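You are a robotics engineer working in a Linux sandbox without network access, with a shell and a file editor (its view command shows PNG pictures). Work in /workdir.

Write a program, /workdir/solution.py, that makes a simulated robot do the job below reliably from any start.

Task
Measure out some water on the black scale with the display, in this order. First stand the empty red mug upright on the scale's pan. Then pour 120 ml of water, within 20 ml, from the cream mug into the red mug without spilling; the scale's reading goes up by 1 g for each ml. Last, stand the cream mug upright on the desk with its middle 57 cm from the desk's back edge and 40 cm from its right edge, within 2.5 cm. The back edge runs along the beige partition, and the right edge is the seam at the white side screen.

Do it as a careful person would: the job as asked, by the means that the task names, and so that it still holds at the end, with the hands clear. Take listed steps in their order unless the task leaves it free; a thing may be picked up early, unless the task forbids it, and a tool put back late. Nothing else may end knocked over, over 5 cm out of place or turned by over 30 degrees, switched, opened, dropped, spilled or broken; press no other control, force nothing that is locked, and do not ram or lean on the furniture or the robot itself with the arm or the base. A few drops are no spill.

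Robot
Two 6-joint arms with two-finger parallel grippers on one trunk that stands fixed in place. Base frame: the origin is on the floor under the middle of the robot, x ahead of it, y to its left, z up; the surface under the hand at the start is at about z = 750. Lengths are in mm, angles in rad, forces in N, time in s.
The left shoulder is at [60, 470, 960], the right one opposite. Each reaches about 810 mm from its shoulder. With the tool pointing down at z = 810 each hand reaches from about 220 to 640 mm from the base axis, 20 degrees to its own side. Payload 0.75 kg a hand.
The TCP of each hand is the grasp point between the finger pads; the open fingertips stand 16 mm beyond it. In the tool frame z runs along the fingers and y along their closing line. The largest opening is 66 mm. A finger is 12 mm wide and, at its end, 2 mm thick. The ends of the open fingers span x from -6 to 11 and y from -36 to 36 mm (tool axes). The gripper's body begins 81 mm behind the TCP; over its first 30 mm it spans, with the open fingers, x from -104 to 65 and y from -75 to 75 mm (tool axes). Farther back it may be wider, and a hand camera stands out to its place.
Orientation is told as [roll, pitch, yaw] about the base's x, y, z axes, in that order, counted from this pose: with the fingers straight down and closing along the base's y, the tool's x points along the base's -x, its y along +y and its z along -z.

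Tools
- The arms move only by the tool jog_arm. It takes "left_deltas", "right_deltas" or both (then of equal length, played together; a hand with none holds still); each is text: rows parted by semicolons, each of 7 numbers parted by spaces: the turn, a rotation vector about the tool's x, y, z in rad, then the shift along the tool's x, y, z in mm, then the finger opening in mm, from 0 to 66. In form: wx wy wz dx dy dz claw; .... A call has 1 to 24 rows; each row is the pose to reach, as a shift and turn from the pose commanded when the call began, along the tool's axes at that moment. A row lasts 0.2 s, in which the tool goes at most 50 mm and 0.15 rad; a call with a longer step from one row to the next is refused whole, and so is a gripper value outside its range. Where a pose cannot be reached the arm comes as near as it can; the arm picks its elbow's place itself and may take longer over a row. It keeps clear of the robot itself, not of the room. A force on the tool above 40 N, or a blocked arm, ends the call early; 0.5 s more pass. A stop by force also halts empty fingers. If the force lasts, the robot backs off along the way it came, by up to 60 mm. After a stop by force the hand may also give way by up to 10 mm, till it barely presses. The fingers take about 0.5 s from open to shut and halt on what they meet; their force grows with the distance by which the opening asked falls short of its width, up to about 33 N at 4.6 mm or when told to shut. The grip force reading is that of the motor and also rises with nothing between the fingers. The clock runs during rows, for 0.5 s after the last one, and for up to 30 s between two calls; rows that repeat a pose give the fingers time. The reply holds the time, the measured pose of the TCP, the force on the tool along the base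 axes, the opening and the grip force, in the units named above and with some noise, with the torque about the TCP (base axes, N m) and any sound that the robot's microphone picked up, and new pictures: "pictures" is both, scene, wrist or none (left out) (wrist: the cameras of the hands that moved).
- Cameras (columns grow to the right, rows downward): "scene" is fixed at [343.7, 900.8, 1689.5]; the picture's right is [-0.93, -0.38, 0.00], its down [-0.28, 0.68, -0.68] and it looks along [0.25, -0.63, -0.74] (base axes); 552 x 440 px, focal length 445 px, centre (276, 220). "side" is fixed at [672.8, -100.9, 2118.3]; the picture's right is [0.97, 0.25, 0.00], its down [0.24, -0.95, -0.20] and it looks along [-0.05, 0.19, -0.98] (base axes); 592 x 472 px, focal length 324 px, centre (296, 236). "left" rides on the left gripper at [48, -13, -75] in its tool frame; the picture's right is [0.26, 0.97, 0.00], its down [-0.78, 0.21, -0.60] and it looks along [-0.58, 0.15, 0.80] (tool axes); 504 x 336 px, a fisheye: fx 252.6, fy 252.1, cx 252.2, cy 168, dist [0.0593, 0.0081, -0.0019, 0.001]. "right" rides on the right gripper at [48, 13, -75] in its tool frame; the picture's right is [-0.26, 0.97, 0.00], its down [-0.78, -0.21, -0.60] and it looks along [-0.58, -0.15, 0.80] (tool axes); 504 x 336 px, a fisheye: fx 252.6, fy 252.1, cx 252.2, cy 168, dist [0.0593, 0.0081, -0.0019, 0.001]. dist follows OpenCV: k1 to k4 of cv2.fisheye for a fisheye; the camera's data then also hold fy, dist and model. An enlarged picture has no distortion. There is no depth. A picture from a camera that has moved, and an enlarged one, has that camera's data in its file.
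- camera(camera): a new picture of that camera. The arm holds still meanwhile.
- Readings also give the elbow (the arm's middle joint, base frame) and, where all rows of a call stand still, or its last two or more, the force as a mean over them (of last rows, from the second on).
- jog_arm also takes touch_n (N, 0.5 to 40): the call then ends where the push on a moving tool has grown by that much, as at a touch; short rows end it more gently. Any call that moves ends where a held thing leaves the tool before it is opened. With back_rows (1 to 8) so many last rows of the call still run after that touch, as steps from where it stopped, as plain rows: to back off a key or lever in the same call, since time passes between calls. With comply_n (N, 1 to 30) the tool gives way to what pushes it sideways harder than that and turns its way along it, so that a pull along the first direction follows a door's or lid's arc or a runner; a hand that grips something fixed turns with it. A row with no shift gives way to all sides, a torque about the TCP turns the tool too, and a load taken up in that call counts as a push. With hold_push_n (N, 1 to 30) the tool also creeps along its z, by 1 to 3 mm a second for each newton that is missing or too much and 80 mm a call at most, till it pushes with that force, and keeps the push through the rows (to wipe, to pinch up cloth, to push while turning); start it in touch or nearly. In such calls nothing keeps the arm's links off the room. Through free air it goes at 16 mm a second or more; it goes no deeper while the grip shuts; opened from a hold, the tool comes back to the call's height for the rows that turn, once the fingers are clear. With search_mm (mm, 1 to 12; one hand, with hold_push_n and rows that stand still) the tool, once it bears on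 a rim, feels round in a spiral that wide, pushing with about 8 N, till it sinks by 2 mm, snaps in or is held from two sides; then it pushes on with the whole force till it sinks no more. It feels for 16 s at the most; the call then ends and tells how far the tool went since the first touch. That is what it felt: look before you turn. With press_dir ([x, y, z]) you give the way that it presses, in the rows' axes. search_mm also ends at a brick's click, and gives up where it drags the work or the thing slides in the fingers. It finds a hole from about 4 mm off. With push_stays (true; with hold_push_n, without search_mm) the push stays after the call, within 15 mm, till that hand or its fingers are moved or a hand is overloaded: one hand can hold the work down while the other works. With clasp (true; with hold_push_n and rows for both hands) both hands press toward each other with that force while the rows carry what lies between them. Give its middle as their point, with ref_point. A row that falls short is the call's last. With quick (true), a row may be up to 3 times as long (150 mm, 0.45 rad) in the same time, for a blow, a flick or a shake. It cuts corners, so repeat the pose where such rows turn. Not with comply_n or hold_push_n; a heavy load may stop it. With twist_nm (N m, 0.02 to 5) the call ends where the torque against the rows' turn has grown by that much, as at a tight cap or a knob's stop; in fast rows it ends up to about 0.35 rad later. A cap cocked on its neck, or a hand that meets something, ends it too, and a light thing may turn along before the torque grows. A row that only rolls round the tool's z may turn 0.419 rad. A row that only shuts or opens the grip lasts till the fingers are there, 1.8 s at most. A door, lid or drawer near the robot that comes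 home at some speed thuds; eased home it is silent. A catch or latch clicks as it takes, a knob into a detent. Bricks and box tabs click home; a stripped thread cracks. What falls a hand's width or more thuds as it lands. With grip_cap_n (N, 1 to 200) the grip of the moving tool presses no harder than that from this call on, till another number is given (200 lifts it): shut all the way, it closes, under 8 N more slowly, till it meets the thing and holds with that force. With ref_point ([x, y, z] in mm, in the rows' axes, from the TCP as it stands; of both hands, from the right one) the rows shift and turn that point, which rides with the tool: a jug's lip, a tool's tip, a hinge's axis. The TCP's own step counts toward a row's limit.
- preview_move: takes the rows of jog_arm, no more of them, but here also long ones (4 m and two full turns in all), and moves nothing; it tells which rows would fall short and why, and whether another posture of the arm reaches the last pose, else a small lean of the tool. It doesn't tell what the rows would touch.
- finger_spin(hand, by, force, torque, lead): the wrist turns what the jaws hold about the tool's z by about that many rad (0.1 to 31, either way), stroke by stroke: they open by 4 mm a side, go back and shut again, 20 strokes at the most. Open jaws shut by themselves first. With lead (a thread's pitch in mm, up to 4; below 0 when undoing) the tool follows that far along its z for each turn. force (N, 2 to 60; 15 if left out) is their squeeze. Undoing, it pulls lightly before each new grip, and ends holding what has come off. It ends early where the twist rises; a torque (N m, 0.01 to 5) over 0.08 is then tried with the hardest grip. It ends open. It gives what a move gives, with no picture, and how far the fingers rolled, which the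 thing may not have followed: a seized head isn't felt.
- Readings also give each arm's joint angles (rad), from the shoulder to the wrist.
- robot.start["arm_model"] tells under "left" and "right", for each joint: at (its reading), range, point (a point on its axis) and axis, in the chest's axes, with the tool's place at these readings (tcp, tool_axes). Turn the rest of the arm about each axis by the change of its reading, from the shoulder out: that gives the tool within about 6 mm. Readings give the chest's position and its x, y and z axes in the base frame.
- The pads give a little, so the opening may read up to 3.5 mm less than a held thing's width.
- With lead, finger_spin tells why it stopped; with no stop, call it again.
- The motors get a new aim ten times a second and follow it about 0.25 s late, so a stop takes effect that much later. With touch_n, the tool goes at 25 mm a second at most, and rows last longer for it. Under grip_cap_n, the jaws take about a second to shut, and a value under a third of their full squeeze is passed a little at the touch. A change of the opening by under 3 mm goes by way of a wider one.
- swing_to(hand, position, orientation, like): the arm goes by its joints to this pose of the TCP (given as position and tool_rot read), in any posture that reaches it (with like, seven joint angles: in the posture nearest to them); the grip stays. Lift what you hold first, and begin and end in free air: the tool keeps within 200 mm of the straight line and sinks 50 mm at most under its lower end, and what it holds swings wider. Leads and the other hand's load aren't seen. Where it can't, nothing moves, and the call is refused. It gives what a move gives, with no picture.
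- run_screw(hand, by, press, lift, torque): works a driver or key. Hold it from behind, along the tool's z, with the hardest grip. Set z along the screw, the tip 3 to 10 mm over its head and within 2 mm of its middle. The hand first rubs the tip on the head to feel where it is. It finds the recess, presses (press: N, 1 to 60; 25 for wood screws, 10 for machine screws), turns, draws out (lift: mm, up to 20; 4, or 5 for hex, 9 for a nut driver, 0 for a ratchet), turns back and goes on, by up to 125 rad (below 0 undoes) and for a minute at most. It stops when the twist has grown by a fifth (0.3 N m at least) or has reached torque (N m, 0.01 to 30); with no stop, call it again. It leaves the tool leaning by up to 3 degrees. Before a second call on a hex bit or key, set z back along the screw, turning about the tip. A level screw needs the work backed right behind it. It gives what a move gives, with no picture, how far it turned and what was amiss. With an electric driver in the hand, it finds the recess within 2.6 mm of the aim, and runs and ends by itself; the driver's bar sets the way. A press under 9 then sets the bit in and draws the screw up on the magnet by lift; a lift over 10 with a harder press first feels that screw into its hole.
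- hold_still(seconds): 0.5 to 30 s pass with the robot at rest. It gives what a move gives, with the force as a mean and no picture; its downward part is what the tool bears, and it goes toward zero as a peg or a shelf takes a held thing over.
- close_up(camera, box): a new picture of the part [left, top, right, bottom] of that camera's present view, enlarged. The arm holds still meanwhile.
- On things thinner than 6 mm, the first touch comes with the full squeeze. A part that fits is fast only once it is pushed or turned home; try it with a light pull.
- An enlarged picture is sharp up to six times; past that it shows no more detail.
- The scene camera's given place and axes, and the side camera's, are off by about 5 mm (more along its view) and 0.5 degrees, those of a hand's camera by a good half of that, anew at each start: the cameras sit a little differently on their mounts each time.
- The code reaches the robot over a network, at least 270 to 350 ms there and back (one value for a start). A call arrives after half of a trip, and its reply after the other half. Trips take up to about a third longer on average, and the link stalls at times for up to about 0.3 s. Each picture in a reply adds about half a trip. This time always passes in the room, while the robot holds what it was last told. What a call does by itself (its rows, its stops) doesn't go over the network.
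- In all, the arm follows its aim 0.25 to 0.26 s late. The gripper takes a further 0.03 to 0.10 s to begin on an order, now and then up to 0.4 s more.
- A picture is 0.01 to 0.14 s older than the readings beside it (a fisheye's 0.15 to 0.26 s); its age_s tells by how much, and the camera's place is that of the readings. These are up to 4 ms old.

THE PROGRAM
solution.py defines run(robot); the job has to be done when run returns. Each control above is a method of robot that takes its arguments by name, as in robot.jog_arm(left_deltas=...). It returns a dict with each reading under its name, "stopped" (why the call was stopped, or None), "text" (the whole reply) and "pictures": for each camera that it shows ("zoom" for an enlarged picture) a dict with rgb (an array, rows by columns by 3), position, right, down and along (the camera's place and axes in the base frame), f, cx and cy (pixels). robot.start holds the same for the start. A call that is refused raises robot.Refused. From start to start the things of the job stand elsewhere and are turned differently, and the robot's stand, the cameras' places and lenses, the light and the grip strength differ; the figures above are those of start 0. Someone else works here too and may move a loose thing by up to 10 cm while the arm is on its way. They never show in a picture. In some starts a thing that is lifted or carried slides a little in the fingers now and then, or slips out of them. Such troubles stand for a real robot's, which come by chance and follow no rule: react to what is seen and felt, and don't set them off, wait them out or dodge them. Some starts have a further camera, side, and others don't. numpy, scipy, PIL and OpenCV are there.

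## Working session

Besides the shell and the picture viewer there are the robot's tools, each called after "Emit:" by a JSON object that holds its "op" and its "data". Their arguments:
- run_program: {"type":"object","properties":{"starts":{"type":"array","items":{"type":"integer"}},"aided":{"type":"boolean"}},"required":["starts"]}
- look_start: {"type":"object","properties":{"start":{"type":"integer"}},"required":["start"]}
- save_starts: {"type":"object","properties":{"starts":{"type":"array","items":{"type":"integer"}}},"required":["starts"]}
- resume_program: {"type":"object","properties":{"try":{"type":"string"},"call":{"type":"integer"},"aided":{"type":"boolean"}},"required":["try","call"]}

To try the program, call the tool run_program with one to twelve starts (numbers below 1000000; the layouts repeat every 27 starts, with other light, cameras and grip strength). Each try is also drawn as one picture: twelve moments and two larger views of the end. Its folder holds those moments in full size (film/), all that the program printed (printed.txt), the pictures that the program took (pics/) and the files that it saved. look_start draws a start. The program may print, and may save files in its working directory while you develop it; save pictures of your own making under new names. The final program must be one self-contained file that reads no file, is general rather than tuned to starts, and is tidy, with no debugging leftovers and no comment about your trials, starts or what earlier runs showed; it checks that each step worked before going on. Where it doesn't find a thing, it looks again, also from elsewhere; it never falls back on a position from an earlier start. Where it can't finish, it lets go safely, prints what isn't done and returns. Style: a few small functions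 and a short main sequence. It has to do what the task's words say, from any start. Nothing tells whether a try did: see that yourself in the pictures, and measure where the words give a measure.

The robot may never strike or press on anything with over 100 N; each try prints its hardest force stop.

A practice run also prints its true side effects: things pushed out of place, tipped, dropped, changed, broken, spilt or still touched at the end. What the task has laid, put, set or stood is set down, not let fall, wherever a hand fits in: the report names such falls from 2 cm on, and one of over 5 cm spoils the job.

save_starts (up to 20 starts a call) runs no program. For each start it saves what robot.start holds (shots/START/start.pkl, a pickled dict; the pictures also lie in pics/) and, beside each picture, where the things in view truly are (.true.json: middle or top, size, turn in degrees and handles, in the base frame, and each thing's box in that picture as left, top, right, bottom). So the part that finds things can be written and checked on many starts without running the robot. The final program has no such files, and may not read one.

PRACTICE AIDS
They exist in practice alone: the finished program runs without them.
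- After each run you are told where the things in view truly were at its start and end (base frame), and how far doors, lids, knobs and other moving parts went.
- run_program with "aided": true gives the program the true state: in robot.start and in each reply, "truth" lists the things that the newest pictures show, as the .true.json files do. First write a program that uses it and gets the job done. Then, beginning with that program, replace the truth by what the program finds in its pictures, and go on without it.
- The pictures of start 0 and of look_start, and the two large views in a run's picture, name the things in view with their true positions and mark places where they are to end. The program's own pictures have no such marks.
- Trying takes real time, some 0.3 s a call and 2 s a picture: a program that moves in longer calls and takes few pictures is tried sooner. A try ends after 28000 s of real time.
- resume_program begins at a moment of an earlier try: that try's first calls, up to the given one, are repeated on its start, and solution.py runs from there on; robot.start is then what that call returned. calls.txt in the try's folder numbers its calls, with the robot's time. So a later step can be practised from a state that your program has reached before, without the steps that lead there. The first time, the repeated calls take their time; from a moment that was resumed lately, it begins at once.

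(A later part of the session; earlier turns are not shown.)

Emit:
{"op": "run_program", "data": {"starts": [1012,1013,1014,1015,1016,1017,1018,1019,1020,1021,1022,1023]}}

```text
start 1012: the program ran to its end; ended at 435 s after 249 calls; force stops 0; side effects: none; picture: runs/046_start1012/film.png
truly, at the start (base frame, mm): mug middle [288.0, 122.0, 797.0], turned -93.0 degrees; post scale pan top [395.0, 320.0, 768.0], turned -90.0 degrees; mug middle [484.0, 94.0, 797.0], turned -90.0 degrees; spare desk top [560.0, 360.0, 750.0], turned -90.0 degrees; post scale tare button middle [291.0, 265.0, 769.0], slid to -0.0 (shut 0.0, open 2.0); front right aerial middle [670.0, -597.0, 820.0], turned to -16.2 degrees (shut 0.0, open -75.0); post scale middle [377.0, 320.0, 759.0], turned -90.0 degrees; network plug middle [676.0, -521.0, 779.0], turned -99.0 degrees; router power plug middle [698.0, -427.0, 777.0], turned -99.0 degrees; sticky note middle [740.0, -484.0, 814.0], turned -88.0 degrees; front left aerial middle [732.0, -346.0, 799.0], turned to 63.7 degrees (shut 0.0, open 75.0)
truly, at the end (base frame, mm): mug middle [414.0, 322.0, 815.0], turned 11.0 degrees; post scale pan top [395.0, 320.0, 768.0], turned -90.0 degrees; mug middle [385.0, 147.0, 797.0], turned -50.0 degrees; spare desk top [560.0, 360.0, 750.0], turned -90.0 degrees; post scale tare button middle [291.0, 265.0, 769.0], slid to -0.0 (shut 0.0, open 2.0); post scale middle [377.0, 320.0, 759.0], turned -90.0 degrees; microfibre cloth middle [351.0, 679.0, 753.0], its own corners [[173.0, 833.0, 743.0], [198.0, 511.0, 754.0], [520.0, 531.0, 753.0], [494.0, 853.0, 755.0]], 100% lying open; lid middle [550.0, 760.0, 960.0], turned -90.0 degrees
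truly, parts that move: post scale tare button slides from 0 (shut) to 2 (open) mm: -0 at the start, -0 to -0 on the way, -0 at the end; front right aerial turns from 0 (shut) to -75 (open) degrees: -16.2 at the start, -16.2 to -16.2 on the way, -16.2 at the end; front left aerial turns from 0 (shut) to 75 (open) degrees: 63.7 at the start, 63.7 to 63.7 on the way, 63.7 at the end
Trying again, since the left arm did not get there (stopped in row 6 (left hand): the held thing left the tool; the commanded pose is now the measured one).
Trying again, since the cream mug is sliding out of the fingers.
Trying again, since the left arm did not get there (stopped in row 7 (left hand): the held thing left the tool; the commanded pose is now the measured one).
Done: standing the red mug on the scale.
Done: pouring 120 ml (111 ml weighed).
Done: standing the cream mug on its mark.

start 1013: the program ran to its end; ended at 300 s after 184 calls; force stops 0; side effects: none; picture: runs/046_start1013/film.png
truly, at the start (base frame, mm): mug middle [250.0, 180.0, 797.0], turned 126.0 degrees; post scale pan top [322.0, 370.0, 768.0], turned -90.0 degrees; mug middle [472.0, 94.0, 797.0], turned -90.0 degrees; spare desk top [510.0, 410.0, 750.0], turned -90.0 degrees; front right aerial middle [620.0, -547.0, 820.0], turned to -16.2 degrees (shut 0.0, open -75.0); network plug middle [626.0, -471.0, 779.0], turned -99.0 degrees; post scale middle [304.0, 370.0, 759.0], turned -90.0 degrees; sticky note middle [690.0, -434.0, 814.0], turned -88.0 degrees; router power plug middle [648.0, -377.0, 777.0], turned -99.0 degrees; post scale tare button middle [218.0, 315.0, 769.0], slid to -0.0 (shut 0.0, open 2.0); right aerial middle [708.0, -588.0, 824.0], turned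 to -5.1 degrees (shut 0.0, open -75.0); lid middle [500.0, 810.0, 960.0], turned -90.0 degrees; front left aerial middle [682.0, -296.0, 799.0], turned to 63.7 degrees (shut 0.0, open 75.0); left aerial middle [753.0, -364.0, 835.0], turned to -11.8 degrees (shut 0.0, open -75.0); wireless router middle [742.0, -464.0, 782.0], turned -99.0 degrees; microfibre cloth middle [301.0, 729.0, 753.0], its own corners [[123.0, 883.0, 743.0], [148.0, 561.0, 754.0], [470.0, 581.0, 753.0], [444.0, 903.0, 755.0]], 100% lying open
truly, at the end (base frame, mm): mug middle [307.0, 375.0, 815.0], turned 161.0 degrees; post scale pan top [322.0, 370.0, 768.0], turned -90.0 degrees; mug middle [339.0, 192.0, 797.0], turned -45.0 degrees; spare desk top [510.0, 410.0, 750.0], turned -90.0 degrees; post scale middle [304.0, 370.0, 759.0], turned -90.0 degrees; post scale tare button middle [218.0, 315.0, 769.0], slid to -0.0 (shut 0.0, open 2.0); microfibre cloth middle [301.0, 729.0, 753.0], its own corners [[123.0, 883.0, 743.0], [148.0, 561.0, 754.0], [470.0, 581.0, 753.0], [444.0, 903.0, 755.0]], 100% lying open; lid middle [500.0, 810.0, 960.0], turned -90.0 degrees
truly, parts that move: front right aerial turns from 0 (shut) to -75 (open) degrees: -16.2 at the start, -16.2 to -16.2 on the way, -16.2 at the end; post scale tare button slides from 0 (shut) to 2 (open) mm: -0 at the start, -0 to -0 on the way, -0 at the end; right aerial turns from 0 (shut) to -75 (open) degrees: -5.1 at the start, -5.1 to -5.1 on the way, -5.1 at the end; front left aerial turns from 0 (shut) to 75 (open) degrees: 63.7 at the start, 63.7 to 63.7 on the way, 63.7 at the end; left aerial turns from 0 (shut) to -75 (open) degrees: -11.8 at the start, -11.8 to -11.8 on the way, -11.8 at the end
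Done: standing the red mug on the scale.
Done: pouring 120 ml (126 ml weighed).
Done: standing the cream mug on its mark.

start 1014: the program ran to its end; ended at 378 s after 223 calls; force stops 0; side effects: none; picture: runs/046_start1014/film.png
truly, at the start (base frame, mm): mug middle [240.0, 142.0, 797.0], turned -31.0 degrees; post scale pan top [357.0, 370.0, 768.0], turned -90.0 degrees; mug middle [504.0, 97.0, 797.0], turned -90.0 degrees; spare desk top [510.0, 410.0, 750.0], turned -90.0 degrees; front right aerial middle [620.0, -547.0, 820.0], turned to -16.2 degrees (shut 0.0, open -75.0); network plug middle [626.0, -471.0, 779.0], turned -99.0 degrees; sticky note middle [690.0, -434.0, 814.0], turned -88.0 degrees; router power plug middle [648.0, -377.0, 777.0], turned -99.0 degrees; post scale middle [339.0, 370.0, 759.0], turned -90.0 degrees; right aerial middle [708.0, -588.0, 824.0], turned to -5.1 degrees (shut 0.0, open -75.0); post scale tare button middle [253.0, 315.0, 769.0], slid to -0.0 (shut 0.0, open 2.0); front left aerial middle [682.0, -296.0, 799.0], turned to 63.7 degrees (shut 0.0, open 75.0); left aerial middle [753.0, -364.0, 835.0], turned to -11.8 degrees (shut 0.0, open -75.0); wireless router middle [742.0, -464.0, 782.0], turned -99.0 degrees; lid middle [500.0, 810.0, 960.0], turned -90.0 degrees; adapter lead plug middle [711.0, -627.0, 763.0], turned -149.0 degrees
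truly, at the end (base frame, mm): mug middle [377.0, 376.0, 815.0], turned 19.0 degrees; post scale pan top [357.0, 370.0, 768.0], turned -90.0 degrees; mug middle [336.0, 194.0, 797.0], turned -43.0 degrees; spare desk top [510.0, 410.0, 750.0], turned -90.0 degrees; post scale middle [339.0, 370.0, 759.0], turned -90.0 degrees; post scale tare button middle [253.0, 315.0, 769.0], slid to -0.0 (shut 0.0, open 2.0); microfibre cloth middle [301.0, 729.0, 753.0], its own corners [[123.0, 883.0, 743.0], [148.0, 561.0, 754.0], [470.0, 581.0, 753.0], [444.0, 903.0, 755.0]], 100% lying open; lid middle [500.0, 810.0, 960.0], turned -90.0 degrees
truly, parts that move: front right aerial turns from 0 (shut) to -75 (open) degrees: -16.2 at the start, -16.2 to -16.2 on the way, -16.2 at the end; right aerial turns from 0 (shut) to -75 (open) degrees: -5.1 at the start, -5.1 to -5.1 on the way, -5.1 at the end; post scale tare button slides from 0 (shut) to 2 (open) mm: -0 at the start, -0 to -0 on the way, -0 at the end; front left aerial turns from 0 (shut) to 75 (open) degrees: 63.7 at the start, 63.7 to 63.7 on the way, 63.7 at the end; left aerial turns from 0 (shut) to -75 (open) degrees: -11.8 at the start, -11.8 to -11.8 on the way, -11.8 at the end
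Trying again, since the cream mug is sliding out of the fingers.
Done: standing the red mug on the scale.
Done: pouring 120 ml (124 ml weighed).
Done: standing the cream mug on its mark.

start 1015: the program ran to its end; ended at 421 s after 247 calls; force stops 0; side effects: none; picture: runs/046_start1015/film.png
truly, at the start (base frame, mm): mug middle [401.0, 30.0, 797.0], turned -62.0 degrees; post scale pan top [611.0, 54.0, 768.0], turned -135.0 degrees; mug middle [489.0, -209.0, 797.0], turned -135.0 degrees; spare desk top [757.0, -35.0, 750.0], turned -135.0 degrees; usb stick middle [297.0, -113.0, 754.0], turned -95.0 degrees; eraser middle [365.0, -209.0, 756.0], turned -135.0 degrees; post scale tare button middle [499.0, 88.0, 769.0], slid to -0.0 (shut 0.0, open 2.0)
truly, at the end (base frame, mm): mug middle [619.0, 70.0, 815.0], turned 29.0 degrees; post scale pan top [611.0, 54.0, 768.0], turned -135.0 degrees; mug middle [484.0, -65.0, 797.0], turned -86.0 degrees; spare desk top [757.0, -35.0, 750.0], turned -135.0 degrees; usb stick middle [297.0, -113.0, 754.0], turned -95.0 degrees; eraser middle [365.0, -209.0, 756.0], turned -135.0 degrees
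truly, parts that move: post scale tare button slides from 0 (shut) to 2 (open) mm: -0 at the start, -0 to -0 on the way, -0 at the end
Done: standing the red mug on the scale.
Done: pouring 120 ml (127 ml weighed).
Done: standing the cream mug on its mark.

start 1016: the program ran to its end; ended at 326 s after 192 calls; force stops 0; side effects: none; picture: runs/046_start1016/film.png
truly, at the start (base frame, mm): mug middle [234.0, 147.0, 797.0], turned 0.0 degrees; post scale pan top [364.0, 320.0, 768.0], turned -90.0 degrees; mug middle [471.0, 47.0, 797.0], turned -90.0 degrees; spare desk top [510.0, 360.0, 750.0], turned -90.0 degrees; front right aerial middle [620.0, -597.0, 820.0], turned to -16.2 degrees (shut 0.0, open -75.0); network plug middle [626.0, -521.0, 779.0], turned -99.0 degrees; router power plug middle [648.0, -427.0, 777.0], turned -99.0 degrees; sticky note middle [690.0, -484.0, 814.0], turned -88.0 degrees; front left aerial middle [682.0, -346.0, 799.0], turned to 63.7 degrees (shut 0.0, open 75.0); post scale tare button middle [260.0, 265.0, 769.0], slid to -0.0 (shut 0.0, open 2.0); right aerial middle [708.0, -638.0, 824.0], turned to -5.1 degrees (shut 0.0, open -75.0); left aerial middle [753.0, -414.0, 835.0], turned to -11.8 degrees (shut 0.0, open -75.0); post scale middle [346.0, 320.0, 759.0], turned -90.0 degrees; wireless router middle [742.0, -514.0, 782.0], turned -99.0 degrees
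truly, at the end (base frame, mm): mug middle [380.0, 327.0, 815.0], turned 24.0 degrees; post scale pan top [364.0, 320.0, 768.0], turned -90.0 degrees; mug middle [336.0, 144.0, 797.0], turned -48.0 degrees; spare desk top [510.0, 360.0, 750.0], turned -90.0 degrees; post scale middle [346.0, 320.0, 759.0], turned -90.0 degrees; post scale tare button middle [260.0, 265.0, 769.0], slid to -0.0 (shut 0.0, open 2.0); microfibre cloth middle [301.0, 679.0, 753.0], its own corners [[123.0, 833.0, 743.0], [148.0, 511.0, 754.0], [470.0, 531.0, 753.0], [444.0, 853.0, 755.0]], 100% lying open; lid middle [500.0, 760.0, 960.0], turned -90.0 degrees
truly, parts that move: front right aerial turns from 0 (shut) to -75 (open) degrees: -16.2 at the start, -16.2 to -16.2 on the way, -16.2 at the end; front left aerial turns from 0 (shut) to 75 (open) degrees: 63.7 at the start, 63.7 to 63.7 on the way, 63.7 at the end; post scale tare button slides from 0 (shut) to 2 (open) mm: -0 at the start, -0 to -0 on the way, -0 at the end; right aerial turns from 0 (shut) to -75 (open) degrees: -5.1 at the start, -5.1 to -5.1 on the way, -5.1 at the end; left aerial turns from 0 (shut) to -75 (open) degrees: -11.8 at the start, -11.8 to -11.8 on the way, -11.8 at the end
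Done: standing the red mug on the scale.
Done: pouring 120 ml (126 ml weighed).
Done: standing the cream mug on its mark.

start 1017: the program ran to its end; ended at 317 s after 191 calls; force stops 0; side effects: none; picture: runs/046_start1017/film.png
truly, at the start (base frame, mm): mug middle [236.0, 184.0, 797.0], turned -172.0 degrees; post scale pan top [350.0, 370.0, 768.0], turned -90.0 degrees; mug middle [466.0, 14.0, 797.0], turned -90.0 degrees; spare desk top [510.0, 410.0, 750.0], turned -90.0 degrees; post scale middle [332.0, 370.0, 759.0], turned -90.0 degrees; front right aerial middle [620.0, -547.0, 820.0], turned to -16.2 degrees (shut 0.0, open -75.0); post scale tare button middle [246.0, 315.0, 769.0], slid to -0.0 (shut 0.0, open 2.0); lid middle [500.0, 810.0, 960.0], turned -90.0 degrees; network plug middle [626.0, -471.0, 779.0], turned -99.0 degrees; sticky note middle [690.0, -434.0, 814.0], turned -88.0 degrees; router power plug middle [648.0, -377.0, 777.0], turned -99.0 degrees; right aerial middle [708.0, -588.0, 824.0], turned to -5.1 degrees (shut 0.0, open -75.0); microfibre cloth middle [301.0, 729.0, 753.0], its own corners [[123.0, 883.0, 743.0], [148.0, 561.0, 754.0], [470.0, 581.0, 753.0], [444.0, 903.0, 755.0]], 100% lying open; front left aerial middle [682.0, -296.0, 799.0], turned to 63.7 degrees (shut 0.0, open 75.0); water bottle middle [500.0, 810.0, 856.0], turned -90.0 degrees
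truly, at the end (base frame, mm): mug middle [335.0, 374.0, 815.0], turned 172.0 degrees; post scale pan top [350.0, 370.0, 768.0], turned -90.0 degrees; mug middle [335.0, 191.0, 797.0], turned -104.0 degrees; spare desk top [510.0, 410.0, 750.0], turned -90.0 degrees; post scale middle [332.0, 370.0, 759.0], turned -90.0 degrees; post scale tare button middle [246.0, 315.0, 769.0], slid to -0.0 (shut 0.0, open 2.0); microfibre cloth middle [301.0, 729.0, 753.0], its own corners [[123.0, 883.0, 743.0], [148.0, 561.0, 754.0], [470.0, 581.0, 753.0], [444.0, 903.0, 755.0]], 100% lying open; lid middle [500.0, 810.0, 960.0], turned -90.0 degrees
truly, parts that move: front right aerial turns from 0 (shut) to -75 (open) degrees: -16.2 at the start, -16.2 to -16.2 on the way, -16.2 at the end; post scale tare button slides from 0 (shut) to 2 (open) mm: -0 at the start, -0 to -0 on the way, -0 at the end; right aerial turns from 0 (shut) to -75 (open) degrees: -5.1 at the start, -5.1 to -5.1 on the way, -5.1 at the end; front left aerial turns from 0 (shut) to 75 (open) degrees: 63.7 at the start, 63.7 to 63.7 on the way, 63.7 at the end
Done: standing the red mug on the scale.
Done: pouring 120 ml (125 ml weighed).
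Done: standing the cream mug on its mark.

start 1018: the program ran to its end; ended at 319 s after 186 calls; force stops 0; side effects: none; picture: runs/046_start1018/film.png
truly, at the start (base frame, mm): mug middle [269.0, 107.0, 797.0], turned -139.0 degrees; post scale pan top [385.0, 320.0, 768.0], turned -90.0 degrees; mug middle [523.0, -13.0, 797.0], turned -90.0 degrees; spare desk top [560.0, 360.0, 750.0], turned -90.0 degrees; usb stick middle [290.0, -20.0, 754.0], turned -50.0 degrees; eraser middle [397.0, -40.0, 756.0], turned -90.0 degrees; post scale middle [367.0, 320.0, 759.0], turned -90.0 degrees; post scale tare button middle [281.0, 265.0, 769.0], slid to -0.0 (shut 0.0, open 2.0)
truly, at the end (base frame, mm): mug middle [370.0, 323.0, 815.0], turned 162.0 degrees; post scale pan top [385.0, 320.0, 768.0], turned -90.0 degrees; mug middle [389.0, 146.0, 797.0], turned -39.0 degrees; spare desk top [560.0, 360.0, 750.0], turned -90.0 degrees; post scale middle [367.0, 320.0, 759.0], turned -90.0 degrees; post scale tare button middle [281.0, 265.0, 769.0], slid to -0.0 (shut 0.0, open 2.0); microfibre cloth middle [351.0, 679.0, 753.0], its own corners [[174.0, 833.0, 743.0], [198.0, 511.0, 754.0], [520.0, 531.0, 753.0], [494.0, 853.0, 755.0]], 100% lying open; lid middle [550.0, 760.0, 960.0], turned -90.0 degrees
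truly, parts that move: post scale tare button slides from 0 (shut) to 2 (open) mm: -0 at the start, -0 to -0 on the way, -0 at the end; front left aerial turns from 0 (shut) to 75 (open) degrees: 63.7 at the start, 63.7 to 63.7 on the way, 63.7 at the end
Done: standing the red mug on the scale.
Done: pouring 120 ml (127 ml weighed).
Done: standing the cream mug on its mark.

start 1019: the program ran to its end; ended at 303 s after 184 calls; force stops 0; side effects: none; picture: runs/046_start1019/film.png
truly, at the start (base frame, mm): mug middle [326.0, 110.0, 797.0], turned 66.0 degrees; post scale pan top [442.0, 320.0, 768.0], turned -90.0 degrees; mug middle [439.0, 63.0, 797.0], turned -90.0 degrees; spare desk top [510.0, 360.0, 750.0], turned -90.0 degrees; usb stick middle [240.0, -20.0, 754.0], turned -50.0 degrees; eraser middle [454.0, -40.0, 756.0], turned -90.0 degrees; post scale tare button middle [338.0, 265.0, 769.0], slid to -0.0 (shut 0.0, open 2.0); post scale middle [424.0, 320.0, 759.0], turned -90.0 degrees
truly, at the end (base frame, mm): mug middle [440.0, 338.0, 815.0], turned 98.0 degrees; post scale pan top [442.0, 320.0, 768.0], turned -90.0 degrees; mug middle [331.0, 143.0, 797.0], turned -102.0 degrees; spare desk top [510.0, 360.0, 750.0], turned -90.0 degrees; post scale tare button middle [338.0, 265.0, 769.0], slid to -0.0 (shut 0.0, open 2.0); microfibre cloth middle [301.0, 679.0, 753.0], its own corners [[123.0, 833.0, 743.0], [148.0, 511.0, 754.0], [470.0, 531.0, 753.0], [444.0, 853.0, 755.0]], 100% lying open; lid middle [500.0, 760.0, 960.0], turned -90.0 degrees; post scale middle [424.0, 320.0, 759.0], turned -90.0 degrees
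truly, parts that move: post scale tare button slides from 0 (shut) to 2 (open) mm: -0 at the start, -0 to -0 on the way, -0 at the end
Done: standing the red mug on the scale.
Done: pouring 120 ml (127 ml weighed).
Done: standing the cream mug on its mark.

start 1020: the program ran to its end; ended at 315 s after 192 calls; force stops 0; side effects: none; picture: runs/046_start1020/film.png
truly, at the start (base frame, mm): mug middle [297.0, 143.0, 797.0], turned 115.0 degrees; post scale pan top [389.0, 320.0, 768.0], turned -90.0 degrees; mug middle [503.0, 4.0, 797.0], turned -90.0 degrees; spare desk top [560.0, 360.0, 750.0], turned -90.0 degrees; post scale middle [371.0, 320.0, 759.0], turned -90.0 degrees; post scale tare button middle [285.0, 265.0, 769.0], slid to -0.0 (shut 0.0, open 2.0); front right aerial middle [670.0, -597.0, 820.0], turned to -16.2 degrees (shut 0.0, open -75.0); network plug middle [676.0, -521.0, 779.0], turned -99.0 degrees; router power plug middle [698.0, -427.0, 777.0], turned -99.0 degrees; sticky note middle [740.0, -484.0, 814.0], turned -88.0 degrees; front left aerial middle [732.0, -346.0, 799.0], turned to 63.7 degrees (shut 0.0, open 75.0)
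truly, at the end (base frame, mm): mug middle [375.0, 328.0, 815.0], turned 150.0 degrees; post scale pan top [389.0, 320.0, 768.0], turned -90.0 degrees; mug middle [388.0, 142.0, 797.0], turned -40.0 degrees; spare desk top [560.0, 360.0, 750.0], turned -90.0 degrees; post scale tare button middle [285.0, 265.0, 769.0], slid to -0.0 (shut 0.0, open 2.0); post scale middle [371.0, 320.0, 759.0], turned -90.0 degrees; microfibre cloth middle [351.0, 679.0, 753.0], its own corners [[173.0, 833.0, 743.0], [198.0, 511.0, 754.0], [520.0, 531.0, 753.0], [494.0, 853.0, 755.0]], 100% lying open; lid middle [550.0, 760.0, 960.0], turned -90.0 degrees
truly, parts that move: post scale tare button slides from 0 (shut) to 2 (open) mm: -0 at the start, -0 to -0 on the way, -0 at the end; front right aerial turns from 0 (shut) to -75 (open) degrees: -16.2 at the start, -16.2 to -16.2 on the way, -16.2 at the end; front left aerial turns from 0 (shut) to 75 (open) degrees: 63.7 at the start, 63.7 to 63.7 on the way, 63.7 at the end
Done: standing the red mug on the scale.
Done: pouring 120 ml (123 ml weighed).
Done: standing the cream mug on its mark.

start 1021: the program ran to its end; ended at 382 s after 223 calls; force stops 0; side effects: none; picture: runs/046_start1021/film.png
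truly, at the start (base frame, mm): mug middle [301.0, 84.0, 797.0], turned -11.0 degrees; post scale pan top [400.0, 320.0, 768.0], turned -90.0 degrees; mug middle [551.0, 53.0, 797.0], turned -90.0 degrees; spare desk top [560.0, 360.0, 750.0], turned -90.0 degrees; post scale middle [382.0, 320.0, 759.0], turned -90.0 degrees; usb stick middle [290.0, -20.0, 754.0], turned -50.0 degrees; post scale tare button middle [296.0, 265.0, 769.0], slid to -0.0 (shut 0.0, open 2.0); eraser middle [412.0, -40.0, 756.0], turned -90.0 degrees; lid middle [550.0, 760.0, 960.0], turned -90.0 degrees; microfibre cloth middle [351.0, 679.0, 753.0], its own corners [[173.0, 833.0, 743.0], [198.0, 511.0, 754.0], [520.0, 531.0, 753.0], [494.0, 853.0, 755.0]], 100% lying open
truly, at the end (base frame, mm): mug middle [418.0, 326.0, 815.0], turned 22.0 degrees; post scale pan top [400.0, 320.0, 768.0], turned -90.0 degrees; mug middle [380.0, 144.0, 797.0], turned -110.0 degrees; spare desk top [560.0, 360.0, 750.0], turned -90.0 degrees; post scale tare button middle [296.0, 265.0, 769.0], slid to -0.0 (shut 0.0, open 2.0); post scale middle [382.0, 320.0, 759.0], turned -90.0 degrees; microfibre cloth middle [351.0, 679.0, 753.0], its own corners [[173.0, 833.0, 743.0], [198.0, 511.0, 754.0], [520.0, 531.0, 753.0], [494.0, 853.0, 755.0]], 100% lying open; lid middle [550.0, 760.0, 960.0], turned -90.0 degrees
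truly, parts that move: post scale tare button slides from 0 (shut) to 2 (open) mm: -0 at the start, -0 to -0 on the way, -0 at the end
Trying again, since the left arm did not get there (stopped in row 8 (left hand): the held thing left the tool; the commanded pose is now the measured one).
Done: standing the red mug on the scale.
Done: pouring 120 ml (123 ml weighed).
Done: standing the cream mug on its mark.

start 1022: the program ran to its end; ended at 343 s after 200 calls; force stops 0; side effects: none; picture: runs/046_start1022/film.png
truly, at the start (base frame, mm): mug middle [278.0, 142.0, 797.0], turned 86.0 degrees; post scale pan top [377.0, 320.0, 768.0], turned -90.0 degrees; mug middle [466.0, 47.0, 797.0], turned -90.0 degrees; spare desk top [560.0, 360.0, 750.0], turned -90.0 degrees; usb stick middle [290.0, -20.0, 754.0], turned -50.0 degrees; eraser middle [389.0, -40.0, 756.0], turned -90.0 degrees; post scale tare button middle [273.0, 265.0, 769.0], slid to -0.0 (shut 0.0, open 2.0); post scale middle [359.0, 320.0, 759.0], turned -90.0 degrees
truly, at the end (base frame, mm): mug middle [367.0, 334.0, 815.0], turned 130.0 degrees; post scale pan top [377.0, 320.0, 768.0], turned -90.0 degrees; mug middle [384.0, 144.0, 797.0], turned -48.0 degrees; spare desk top [560.0, 360.0, 750.0], turned -90.0 degrees; post scale middle [359.0, 320.0, 759.0], turned -90.0 degrees; post scale tare button middle [273.0, 265.0, 769.0], slid to -0.0 (shut 0.0, open 2.0); microfibre cloth middle [351.0, 679.0, 753.0], its own corners [[173.0, 833.0, 743.0], [198.0, 511.0, 754.0], [520.0, 531.0, 753.0], [494.0, 853.0, 755.0]], 100% lying open; lid middle [550.0, 760.0, 960.0], turned -90.0 degrees
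truly, parts that move: post scale tare button slides from 0 (shut) to 2 (open) mm: -0 at the start, -0 to -0 on the way, -0 at the end
Done: standing the red mug on the scale.
Done: pouring 120 ml (128 ml weighed).
Done: standing the cream mug on its mark.

start 1023: the program ran to its end; ended at 308 s after 184 calls; force stops 0; side effects: none; picture: runs/046_start1023/film.png
truly, at the start (base frame, mm): mug middle [280.0, 143.0, 797.0], turned -168.0 degrees; post scale pan top [436.0, 320.0, 768.0], turned -90.0 degrees; mug middle [363.0, 9.0, 797.0], turned -90.0 degrees; spare desk top [510.0, 360.0, 750.0], turned -90.0 degrees; usb stick middle [240.0, -20.0, 754.0], turned -50.0 degrees; eraser middle [448.0, -40.0, 756.0], turned -90.0 degrees; post scale middle [418.0, 320.0, 759.0], turned -90.0 degrees; post scale tare button middle [332.0, 265.0, 769.0], slid to -0.0 (shut 0.0, open 2.0); lid middle [500.0, 760.0, 960.0], turned -90.0 degrees
truly, at the end (base frame, mm): mug middle [424.0, 324.0, 815.0], turned 159.0 degrees; post scale pan top [436.0, 320.0, 768.0], turned -90.0 degrees; mug middle [335.0, 144.0, 797.0], turned -67.0 degrees; spare desk top [510.0, 360.0, 750.0], turned -90.0 degrees; post scale tare button middle [332.0, 265.0, 769.0], slid to -0.0 (shut 0.0, open 2.0); post scale middle [418.0, 320.0, 759.0], turned -90.0 degrees; microfibre cloth middle [301.0, 679.0, 753.0], its own corners [[124.0, 833.0, 743.0], [148.0, 511.0, 754.0], [470.0, 531.0, 753.0], [444.0, 853.0, 755.0]], 100% lying open; lid middle [500.0, 760.0, 960.0], turned -90.0 degrees
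truly, parts that move: post scale tare button slides from 0 (shut) to 2 (open) mm: -0 at the start, -0 to -0 on the way, -0 at the end
Done: standing the red mug on the scale.
Done: pouring 120 ml (126 ml weighed).
Done: standing the cream mug on its mark.
```

View /workdir/runs/046_start1012/film.png

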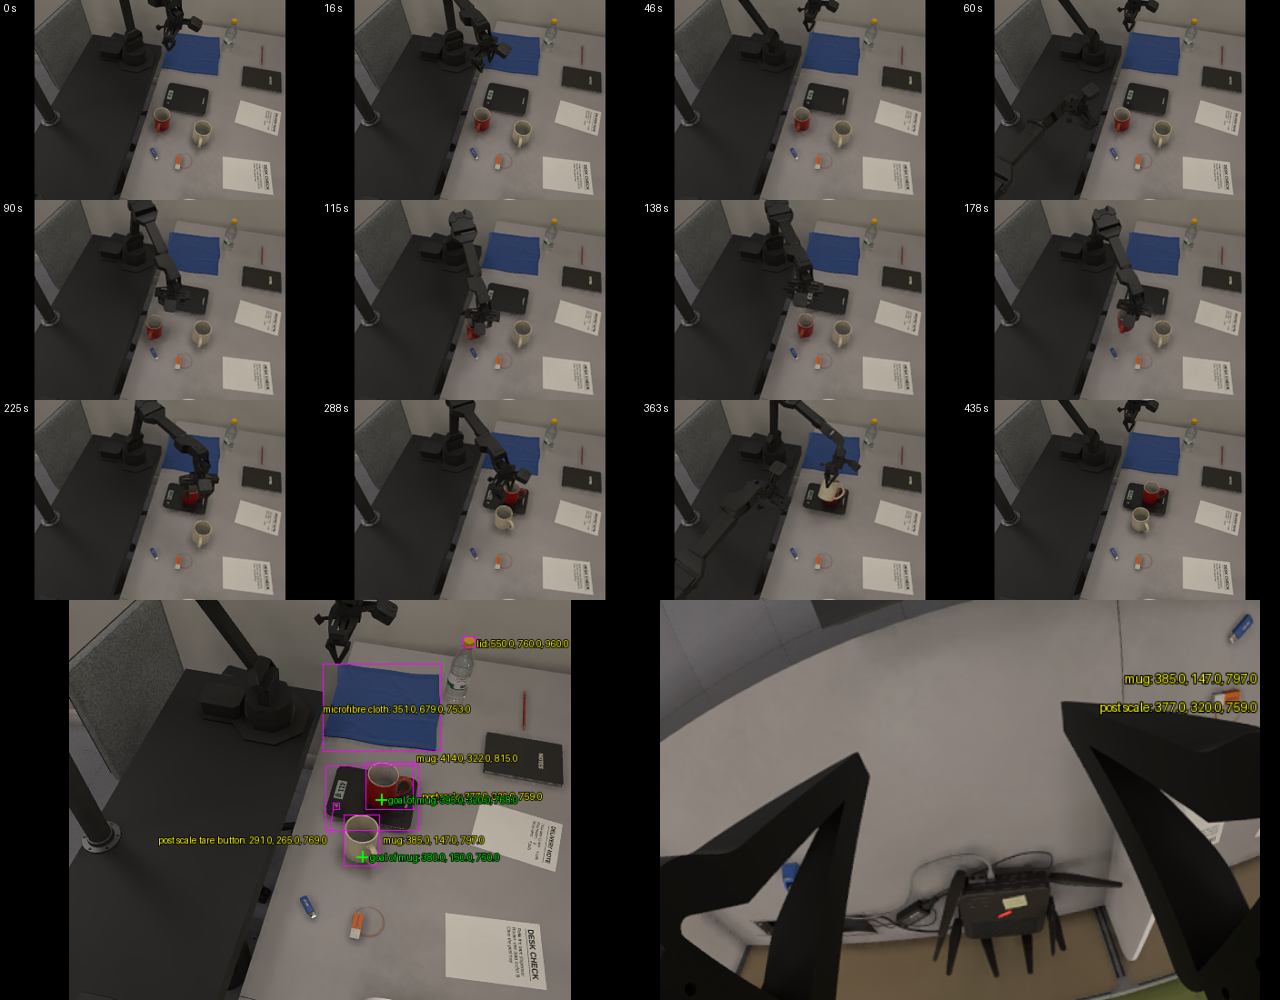

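```bash
cd /workdir/runs; ls 046_start1012; ls 046_start1012/film; ls 046_start1012/pics | tail -20; head -5 046_start1012/calls.txt; grep -n "left the tool" 046_start1012/calls.txt 046_start1021/calls.txt | cut -c1-200; cat 046_start1012/printed.txt
```

```text
calls.txt
film
film.png
pics
printed.txt
solution.py
00_0s.png
01_16s.png
02_46s.png
03_60s.png
04_90s.png
05_115s.png
06_138s.png
07_178s.png
08_225s.png
09_288s.png
10_363s.png
11_435s.png
266_zoom.json
266_zoom.png
267_zoom.json
267_zoom.png
269_left.json
269_left.png
276_zoom.json
276_zoom.png
277_zoom.json
277_zoom.png
279_left.json
279_left.png
283_zoom.json
283_zoom.png
284_zoom.json
284_zoom.png
285_zoom.json
285_zoom.png
286_zoom.json
286_zoom.png
1 1.0 s swing_to
2 2.0 s swing_to
3 5.8 s jog_arm
4 9.3 s jog_arm
5 9.6 s camera
Trying again, since the left arm did not get there (stopped in row 6 (left hand): the held thing left the tool; the commanded pose is now the measured one).
Trying again, since the cream mug is sliding out of the fingers.
Trying again, since the left arm did not get there (stopped in row 7 (left hand): the held thing left the tool; the commanded pose is now the measured one).
Done: standing the red mug on the scale.
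Done: pouring 120 ml (111 ml weighed).
Done: standing the cream mug on its mark.
```

```bash
cd /workdir; cat dev/rec.py dev/trace.py; ls runs/045_start217; sed -n 1,200p runs/045_start217/printed.txt | cut -c1-260 | head -70
```

```text
# ---- development only: records the replies
import pickle as _pickle, zlib as _zlib
np.set_printoptions(precision=1, suppress=True, linewidth=220)
class Recorder:
    def __init__(self, robot, drop_side=False):
        self.robot, self.Refused, self.log = robot, robot.Refused, []
        self.start = dict(robot.start)
        if drop_side: self.start['pictures'] = {k: v for k, v in robot.start['pictures'].items() if k != 'side'}
        self.log.append(('start', {}, self.start)); self.truth = {}; self.t = 0
    def __getattr__(self, name):
        def call(**kw):
            try: r = getattr(self.robot, name)(**kw)
            except self.Refused as e:
                self.log.append((name, kw, str(e))); print('   REFUSED', name, e); raise
            self.log.append((name, kw, r)); self.t = r.get('t', self.t)
            if r.get('stopped') or r.get('sound'): print('   STOP/SOUND', len(self.log) - 1, r.get('stopped'), r.get('sound'))
            return r
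        return call
    def save(self):
        _pickle.dump(self.log, open('log.pkl', 'wb'))


# ---- development only: trace
import time as _time, traceback as _tb
_OUT = open('trace.txt', 'w'); _J = {}
def T(*a):
    if 'robot' not in _J: return
    r = _J['robot']; print(f'[{len(r.log) - 1:3d} t={r.t:5.0f}]', *a, file=_OUT, flush=True)
def _truth():
    out = {}
    for n, kw, r in _J['robot'].log[-4:]:
        if isinstance(r, dict):
            for t in (r.get('truth') or []): out[(t['name'], tuple(t.get('centre', t.get('top', ()))))] = t
    return list(out.values())
def _wrap(cls, name, after=None, before=None):
    f = getattr(cls, name)
    def g(self, *a, **k):
        if before: before(self, *a, **k)
        r = f(self, *a, **k)
        if after: after(self, r, *a, **k)
        return r
    setattr(cls, name, g)
def _hd(h): return f'r{norm(h[0][:2]):.0f} bite{MUG_H - h[0][2]:.0f} lean{np.arcsin(h[1][:, 2] @ heading(azimuth(h[0]) + np.pi / 2)) / DEG:.0f} roll{np.arcsin(h[1][:, 2] @ heading(azimuth(h[0]))) / DEG:.0f}' if h else ''
def _after_look(s, views, *a, **k):
    th = _truth(); out = 'look ' + ''.join(v.camera[0:2] + ' ' for v in views)
    for t in s.things:
        out += f"| {t.name} {''.join(v.camera[:2] for v in s.seen[t])} "
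        if t.name == 'scale':
            c = [x for x in th if x['name'] == 'post scale pan']
            if c: out += f"{(t.at(PAN_AT) - c[-1]['top']).round().astype(int)}"
        else:
            mid = t.at([19, 0, 47.5]); c = [x for x in th if x['name'] == 'mug']
            if c:
                x = min(c, key=lambda x: norm(mid - x['centre']))
                out += f"{(mid - x['centre']).round().astype(int)} h{wrap(azimuth(t.R[:, 0]) - x['yaw'] * DEG) / DEG:.0f}"
                if t.holder or x['tilt']: out += f" tilt {np.arccos(min(t.R[2, 2], 1)) / DEG:.1f}/{x['tilt']} hold {_hd(t.hold)} gap {t.holder.gap if t.holder else ''}" + (f" raw {MUG_H - (forward(t.holder.side, t.holder.joints + t.holder.offsets)[0] - t.p) @ t.R[:, 2]:.0f}" if t.holder else '')
    T(out + ''.join(f' | play {x.side[0]} {x.play / DEG}' for x in a))
_wrap(Sight, 'look', _after_look)
_wrap(Scale, 'display', lambda s, r, v: T('display', v.camera, r))
for _n in ('find_back', 'find_screen', 'find_seam'): _wrap(Desk, _n, lambda s, r, *a, n=_n: T(n, round(float(r), 1), s.at([-570, 400, 0])))
_wrap(Job, 'take', before=lambda s, m, a, p, R: T('TAKE', m.name.split()[0], a.side, p, 'lean', round(np.arccos(-R[2, 2]) / DEG), 'facing', round(azimuth(R[:, 1]) / DEG - 90), 'grip-handle', round(wrap(azimuth(p - m.p) - azimuth(m.R[:, 0])) / DEG)))
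_wrap(Job, 'set_down', before=lambda s, m, f, R: T('SET', m.name, f, 'handle', round(azimuth(R[:, 0]) / DEG), 'skew', round(np.arccos(min(R[2, 2], 1)) / DEG)))
_wrap(Job, 'relay', lambda s, r, m, l, d: T('relay', r, d))
_wrap(Job, 'weigh', lambda s, r, *a: T('WEIGH', s.poured + s.tare))
_wrap(Planner, 'route', lambda s, r, *a: T('route', [p.round().astype(int).tolist() for p, R in r]))
_wrap(Arm, 'settle', lambda s, r, p, R, **k: T('settle', s.side, p, s.pose()[0] - p, turn_of(s.pose()[1] @ R.T) / DEG, 'elbow', round(s.joints[2], 2), 'M', round(moments(s.side, s.joints, s.load)[1], 2)))
_burst = burst
def burst(flow, top):
    T('BURST', round(flow, 1), round(top, 1)); return _burst(flow, top)
_init = Job.__init__
def _i(self, robot): _J['job'] = self; _init(self, robot)
Job.__init__ = _i
_mi = Failure.__init__
def _m(self, *a): T('!!!', type(self).__name__, *a); _mi(self, *a)
Failure.__init__ = _m
_run = run
def run(robot):
    robot = _J['robot'] = Recorder(robot, DROP_SIDE)
    try: _run(robot)
    except Exception:
        T(_tb.format_exc()); print(_tb.format_exc()[-600:])
    finally:
        j = _J['job']; T('END poured', j.poured, 'mark', j.sight.mark())
        robot.save()
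DROP_SIDE = False
_wrap(Job, 'tip', lambda s, r, *a: T('reached', round(s.reached, 1)))
_wrap(Job, 'lift', lambda s, r, m, p, R: T('lifted', m.holder.pose()[0] - p, 'M', round(moments(m.holder.side, m.holder.joints, m.mass)[1], 2)))
calls.txt
film
film.png
log.pkl
pics
printed.txt
solution.py
trace.txt
   STOP/SOUND 51 stopped in row 6 (left hand): the held thing left the tool; the commanded pose is now the measured one None
Trying again, since the left arm did not get there (stopped in row 6 (left hand): the held thing left the tool; the commanded pose is now the measured one).
Trying again, since the red mug is not to be seen.
Trying again, since the red mug is not to be seen.
Trying again, since the red mug is not to be seen.
Trying again, since the red mug is not to be seen.
Trying again, since the red mug is not to be seen.
Trying again, since the red mug is not to be seen.
Giving up, since the red mug is not to be seen.
Not done: standing the red mug on the scale.
Not done: pouring 120 ml (0 ml weighed).
Not done: standing the cream mug on its mark.
```

```bash
cd /workdir; cat dev/sum.py; cat dev/pix.py; ls dev; ls runs | wc -l
```

```text
import sys,glob,re,pickle; sys.path.insert(0,'/workdir/dev')
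from replay import *
for d in sorted(sum((glob.glob(f'/workdir/runs/{a}_start*') for a in sys.argv[1:]),[]),key=lambda d:(d[:17],int(d.split('start')[1]))):
    s=int(d.split('start')[1]); out=[]
    for l in open(d+'/trace.txt'):
        t=l[14:].strip()
        if t.startswith('TAKE'): w=t.split(); out.append(f"{w[1][0].upper()}{w[2][0]}{w[w.index('lean')+1]}")
        elif t.startswith('BURST'): out.append('B'+t.split()[2])
        elif t.startswith('reached'): out[-1]+='/'+t.split()[1]
        elif t.startswith('WEIGH'): out.append(t.split()[1])
        elif t.startswith('!!!') or 'Error' in l: out.append(l[:5]+t[:90])
        elif t.startswith('find_seam'): out.append('seam'+t.split()[1])
        elif t.startswith('route') and ', 885]' in t: out.append('HIGH')
        elif t.startswith('END'): out.append(l[5:13])
    log=pickle.load(open(d+'/log.pkl','rb')); T=truth_of(things(s%27)); goal=T['desk'][0]+spin(Z,T['desk'][1])@[-570,400,0]
    ms=[t for n,k,r in log if isinstance(r,dict) for t in (r.get('truth') or []) if t['name']=='mug' and t['centre'][2]<805][-1:]
    for m in ms:
        c=np.array(m['centre']); e=(c-9.5*heading(m['yaw']*DEG)-goal)[:2]; out.append(f"goal {e.round()} (bbox {norm((c-goal)[:2]):.0f}, axis {norm((c-19*heading(m['yaw']*DEG)-goal)[:2]):.0f})")
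    print(d.split('/')[-1],*out)
"""Montage of the pictures of some calls: python pix.py RUN call..."""
import sys,pickle,os; from mont import mont
log=pickle.load(open(f'/workdir/runs/{sys.argv[1]}/log.pkl','rb'))
ims=[p['rgb'][:,:,::-1].copy() for i in sys.argv[2:] for p in log[int(i)][2].get('pictures',{}).values()]
W=int(os.environ.get('W',400)); mont(ims,'/workdir/tmp/m.png',int(os.environ.get('COLS',4)),W,int(W*.72),1.3)
base.py
bias.py
cal.py
cal2.py
cal3.py
cal4.py
cal5.py
cal6.py
cases.py
cmdq.py
cmp_mark.py
dbg.py
dumpheld.py
e1.py
e2.py
e3.py
e4.py
e5.py
e6.py
e7.py
e8.py
e9.py
ev_mark.py
evh.py
evheld.py
exp_bite.py
exp_handle.py
exp_hide.py
exp_lean.py
fit.py
fit2.py
ft.py
heldset.py
holds.py
ls.py
mont.py
moved.py
o1.py
o2.py
ortho.py
p.py
p1.py
park.py
park2.py
pix.py
pours.py
rec.py
replay.py
rl.py
rp.py
seam.py
showheld.py
spots.py
spots2.py
sum.py
t1.py
t10.py
t11.py
t12.py
t13.py
t14.py
t15.py
t16.py
t2.py
t3.py
t4.py
t5.py
t6.py
t7.py
t8.py
t9.py
tq.py
trace.py
trk.py
util.py
zs.py
231
```

```bash
cd /workdir; head -40 runs/045_start217/trace.txt | cut -c1-260; echo; echo ALL DROPS; grep -l "left the tool" runs/*/printed.txt | wc -l; ls runs | wc -l; for f in $(grep -l "left the tool" runs/*/printed.txt); do echo $f $(grep -c "Trying again, since .*left the tool" $f) $(tail -3 $f | grep -c "^Done"); done
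```

```text
[  5 t=   11] look sc | scale sc [3 5 0]| red mug sc [3 8 0] h1| cream mug sc [22 36  1] h-150
[  9 t=   19] look sc le | scale lesc [10  5  0]| red mug lesc [9 8 0] h1| cream mug sc [28 36  1] h-150 | play l [ 0.  -0.   0.  -0.1  0.   0. ]
[ 13 t=   28] look sc le | scale lesc [12  7  0]| red mug lesc [11  9  1] h1| cream mug lesc [26 37  1] h-140 | play l [ 0.  -0.  -0.  -0.1  0.1 -0. ]
[ 17 t=   34] look sc le | scale sc [11  6  0]| red mug sc [11  8  1] h1| cream mug lesc [9 6 1] h-5 | play l [ 0.   0.   0.   0.1  0.1 -0. ]
[ 17 t=   34] find_back 25.1 [913.2 332.6 749.9]
[ 17 t=   34] find_screen 0.9 [514.9 -54.  749.9]
[ 22 t=   46] look sc ri | scale risc [9 4 0]| red mug risc [9 6 0] h1| cream mug risc [7 3 1] h-5 | play r [ 0.   0.  -0.  -0.1 -0.   0. ]
[ 26 t=   54] look sc ri | scale risc [8 2 0]| red mug risc [9 5 1] h1| cream mug risc [7 1 1] h-0 | play r [-0.  0.  0. -0. -0.  0.]
[ 31 t=   64] look sc ri | scale sc [8 2 0]| red mug sc [9 5 1] h1| cream mug sc [8 1 1] h-0 | play r [0. 0. 0. 0. 0. 0.]
[ 31 t=   64] find_back 32.0 [914.9 323.5 749.9]
[ 31 t=   64] find_screen 0.9 [521.  -45.8 749.9]
[ 31 t=   64] find_seam 4.3 [501.3 -64.3 749.9]
[ 34 t=   74] look sc | scale sc [9 2 0]| red mug sc [9 5 1] h1| cream mug sc [8 1 1] h-0
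[ 39 t=   86] look sc le | scale sc [9 2 0]| red mug lesc [8 6 1] h6| cream mug lesc [7 2 1] h-5 | play l [-0.  -0.  -0.  -0.   0.   0.1]
[ 43 t=   92] look sc le | scale sc [8 2 0]| red mug lesc [9 5 1] h1| cream mug sc [7 2 1] h-5 | play l [-0.   0.1 -0.   0.1 -0.1  0. ]
[ 43 t=   92] TAKE red left [382.3  -4.7 823. ] lean 38 facing -90 grip-handle 153
[ 44 t=   95] settle left [382.3  -4.7 865. ] [-0.8  0.3 -0.5] [-0.  -0.1  0. ] elbow 1.52 M 0.91
[ 47 t=  101] lifted [-0.9 -0.5 35.7] M 1.08
[ 50 t=  103] look sc le | scale sc [9 2 0]| red mug scle [ 7  9 -3] h11 tilt 6.2/6 hold r38 bite16 lean31 roll5 gap 8.1 raw 14| cream mug sc [7 2 1] h-5 | play l [-0.1  0.1  0.1 -0.6  0.1  0.2]
[ 50 t=  103] route [[423, -8, 805], [581, 89, 805], [581, 89, 805]]
[ 52 t=  108] !!! Mishap the left arm did not get there (stopped in row 6 (left hand): the held thing left the tool; the commanded pose is now the measured one)
[ 59 t=  124] look sc | scale sc [9 2 0]| red mug  [28 18  2] h29 tilt 0.0/41 hold r38 bite16 lean31 roll5 gap | cream mug sc [7 3 1] h-5
[ 63 t=  131] look sc le | scale lesc [9 3 0]| red mug  [28 18  2] h29 tilt 0.0/41 hold r38 bite16 lean31 roll5 gap | cream mug lesc [7 2 1] h-5 | play l [0. 0. 0. 0. 0. 0.]
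[ 67 t=  137] look sc le | scale lesc [9 3 0]| red mug  [28 18  2] h29 tilt 0.0/41 hold r38 bite16 lean31 roll5 gap | cream mug lesc [7 2 1] h-5 | play l [ 0.  -0.  -0.   0.1  0.1 -0. ]
[ 71 t=  145] look sc le | scale lesc [9 2 0]| red mug  [28 18  2] h29 tilt 0.0/41 hold r38 bite16 lean31 roll5 gap | cream mug lesc [7 2 1] h-5 | play l [ 0.  -0.   0.   0.1  0.   0.1]
[ 76 t=  157] look sc ri | scale risc [9 2 0]| red mug  [28 18  2] h29 tilt 0.0/41 hold r38 bite16 lean31 roll5 gap | cream mug risc [8 1 1] h-0 | play r [0.  0.  0.  0.1 0.  0. ]
[ 80 t=  163] look sc ri | scale risc [9 2 0]| red mug  [28 18  2] h29 tilt 0.0/41 hold r38 bite16 lean31 roll5 gap | cream mug risc [8 1 1] h-0 | play r [-0.   0.   0.   0.  -0.1  0. ]
[ 84 t=  171] look sc ri | scale risc [9 2 0]| red mug  [28 18  2] h29 tilt 0.0/41 hold r38 bite16 lean31 roll5 gap | cream mug scri [8 1 1] h-0 | play r [ 0. -0. -0.  0.  0. -0.]
[ 85 t=  176] !!! Mishap the red mug is not to be seen
[ 86 t=  176] look sc | scale sc [9 2 0]| red mug  [28 18  2] h29 tilt 0.0/41 hold r38 bite16 lean31 roll5 gap | cream mug sc [8 1 1] h-0
[ 90 t=  183] look sc le | scale lesc [9 3 0]| red mug  [28 18  2] h29 tilt 0.0/41 hold r38 bite16 lean31 roll5 gap | cream mug lesc [8 1 1] h-0 | play l [ 0. -0.  0.  0.  0. -0.]
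[ 94 t=  190] look sc le | scale lesc [9 3 0]| red mug  [28 18  2] h29 tilt 0.0/41 hold r38 bite16 lean31 roll5 gap | cream mug lesc [7 2 1] h-5 | play l [ 0. -0. -0. -0.  0. -0.]
[ 98 t=  197] look sc le | scale lesc [9 2 0]| red mug  [28 18  2] h29 tilt 0.0/41 hold r38 bite16 lean31 roll5 gap | cream mug lesc [7 2 1] h-5 | play l [ 0.  -0.   0.   0.1  0.1  0. ]
[103 t=  209] look sc ri | scale risc [9 3 0]| red mug  [28 18  2] h29 tilt 0.0/41 hold r38 bite16 lean31 roll5 gap | cream mug scri [8 1 1] h-0 | play r [0. 0. 0. 0. 0. 0.]
[107 t=  215] look sc ri | scale risc [9 3 0]| red mug  [28 18  2] h29 tilt 0.0/41 hold r38 bite16 lean31 roll5 gap | cream mug risc [8 1 1] h-0 | play r [-0.   0.   0.  -0.  -0.1  0. ]
[111 t=  223] look sc ri | scale risc [ 9  3 -1]| red mug  [28 18  2] h29 tilt 0.0/41 hold r38 bite16 lean31 roll5 gap | cream mug scri [8 1 1] h-0 | play r [-0. -0. -0.  0.  0. -0.]
[112 t=  228] !!! Mishap the red mug is not to be seen
[113 t=  228] look sc | scale sc [ 9  3 -1]| red mug  [28 18  2] h29 tilt 0.0/41 hold r38 bite16 lean31 roll5 gap | cream mug sc [8 1 1] h-0
[117 t=  236] look sc le | scale lesc [ 9  3 -1]| red mug  [28 18  2] h29 tilt 0.0/41 hold r38 bite16 lean31 roll5 gap | cream mug scle [8 1 1] h-0 | play l [ 0. -0. -0.  0.  0.  0.]
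[121 t=  242] look sc le | scale lesc [ 9  3 -1]| red mug  [28 18  2] h29 tilt 0.0/41 hold r38 bite16 lean31 roll5 gap | cream mug lesc [7 2 1] h-5 | play l [-0.  -0.   0.   0.1  0.   0.1]

ALL DROPS
16
231
runs/021_start5/printed.txt 0 0
runs/028_start12/printed.txt 0 0
runs/028_start7/printed.txt 0 0
runs/032_start90/printed.txt 1 3
runs/032_start95/printed.txt 1 3
runs/033_start110/printed.txt 1 3
runs/033_start90/printed.txt 1 1
runs/036_start148/printed.txt 1 3
runs/038_start189/printed.txt 2 3
runs/040_start194/printed.txt 1 3
runs/040_start196/printed.txt 1 3
runs/041_start217/printed.txt 1 3
runs/043_start1004/printed.txt 1 2
runs/045_start217/printed.txt 1 0
runs/046_start1012/printed.txt 2 3
runs/046_start1021/printed.txt 1 3
```

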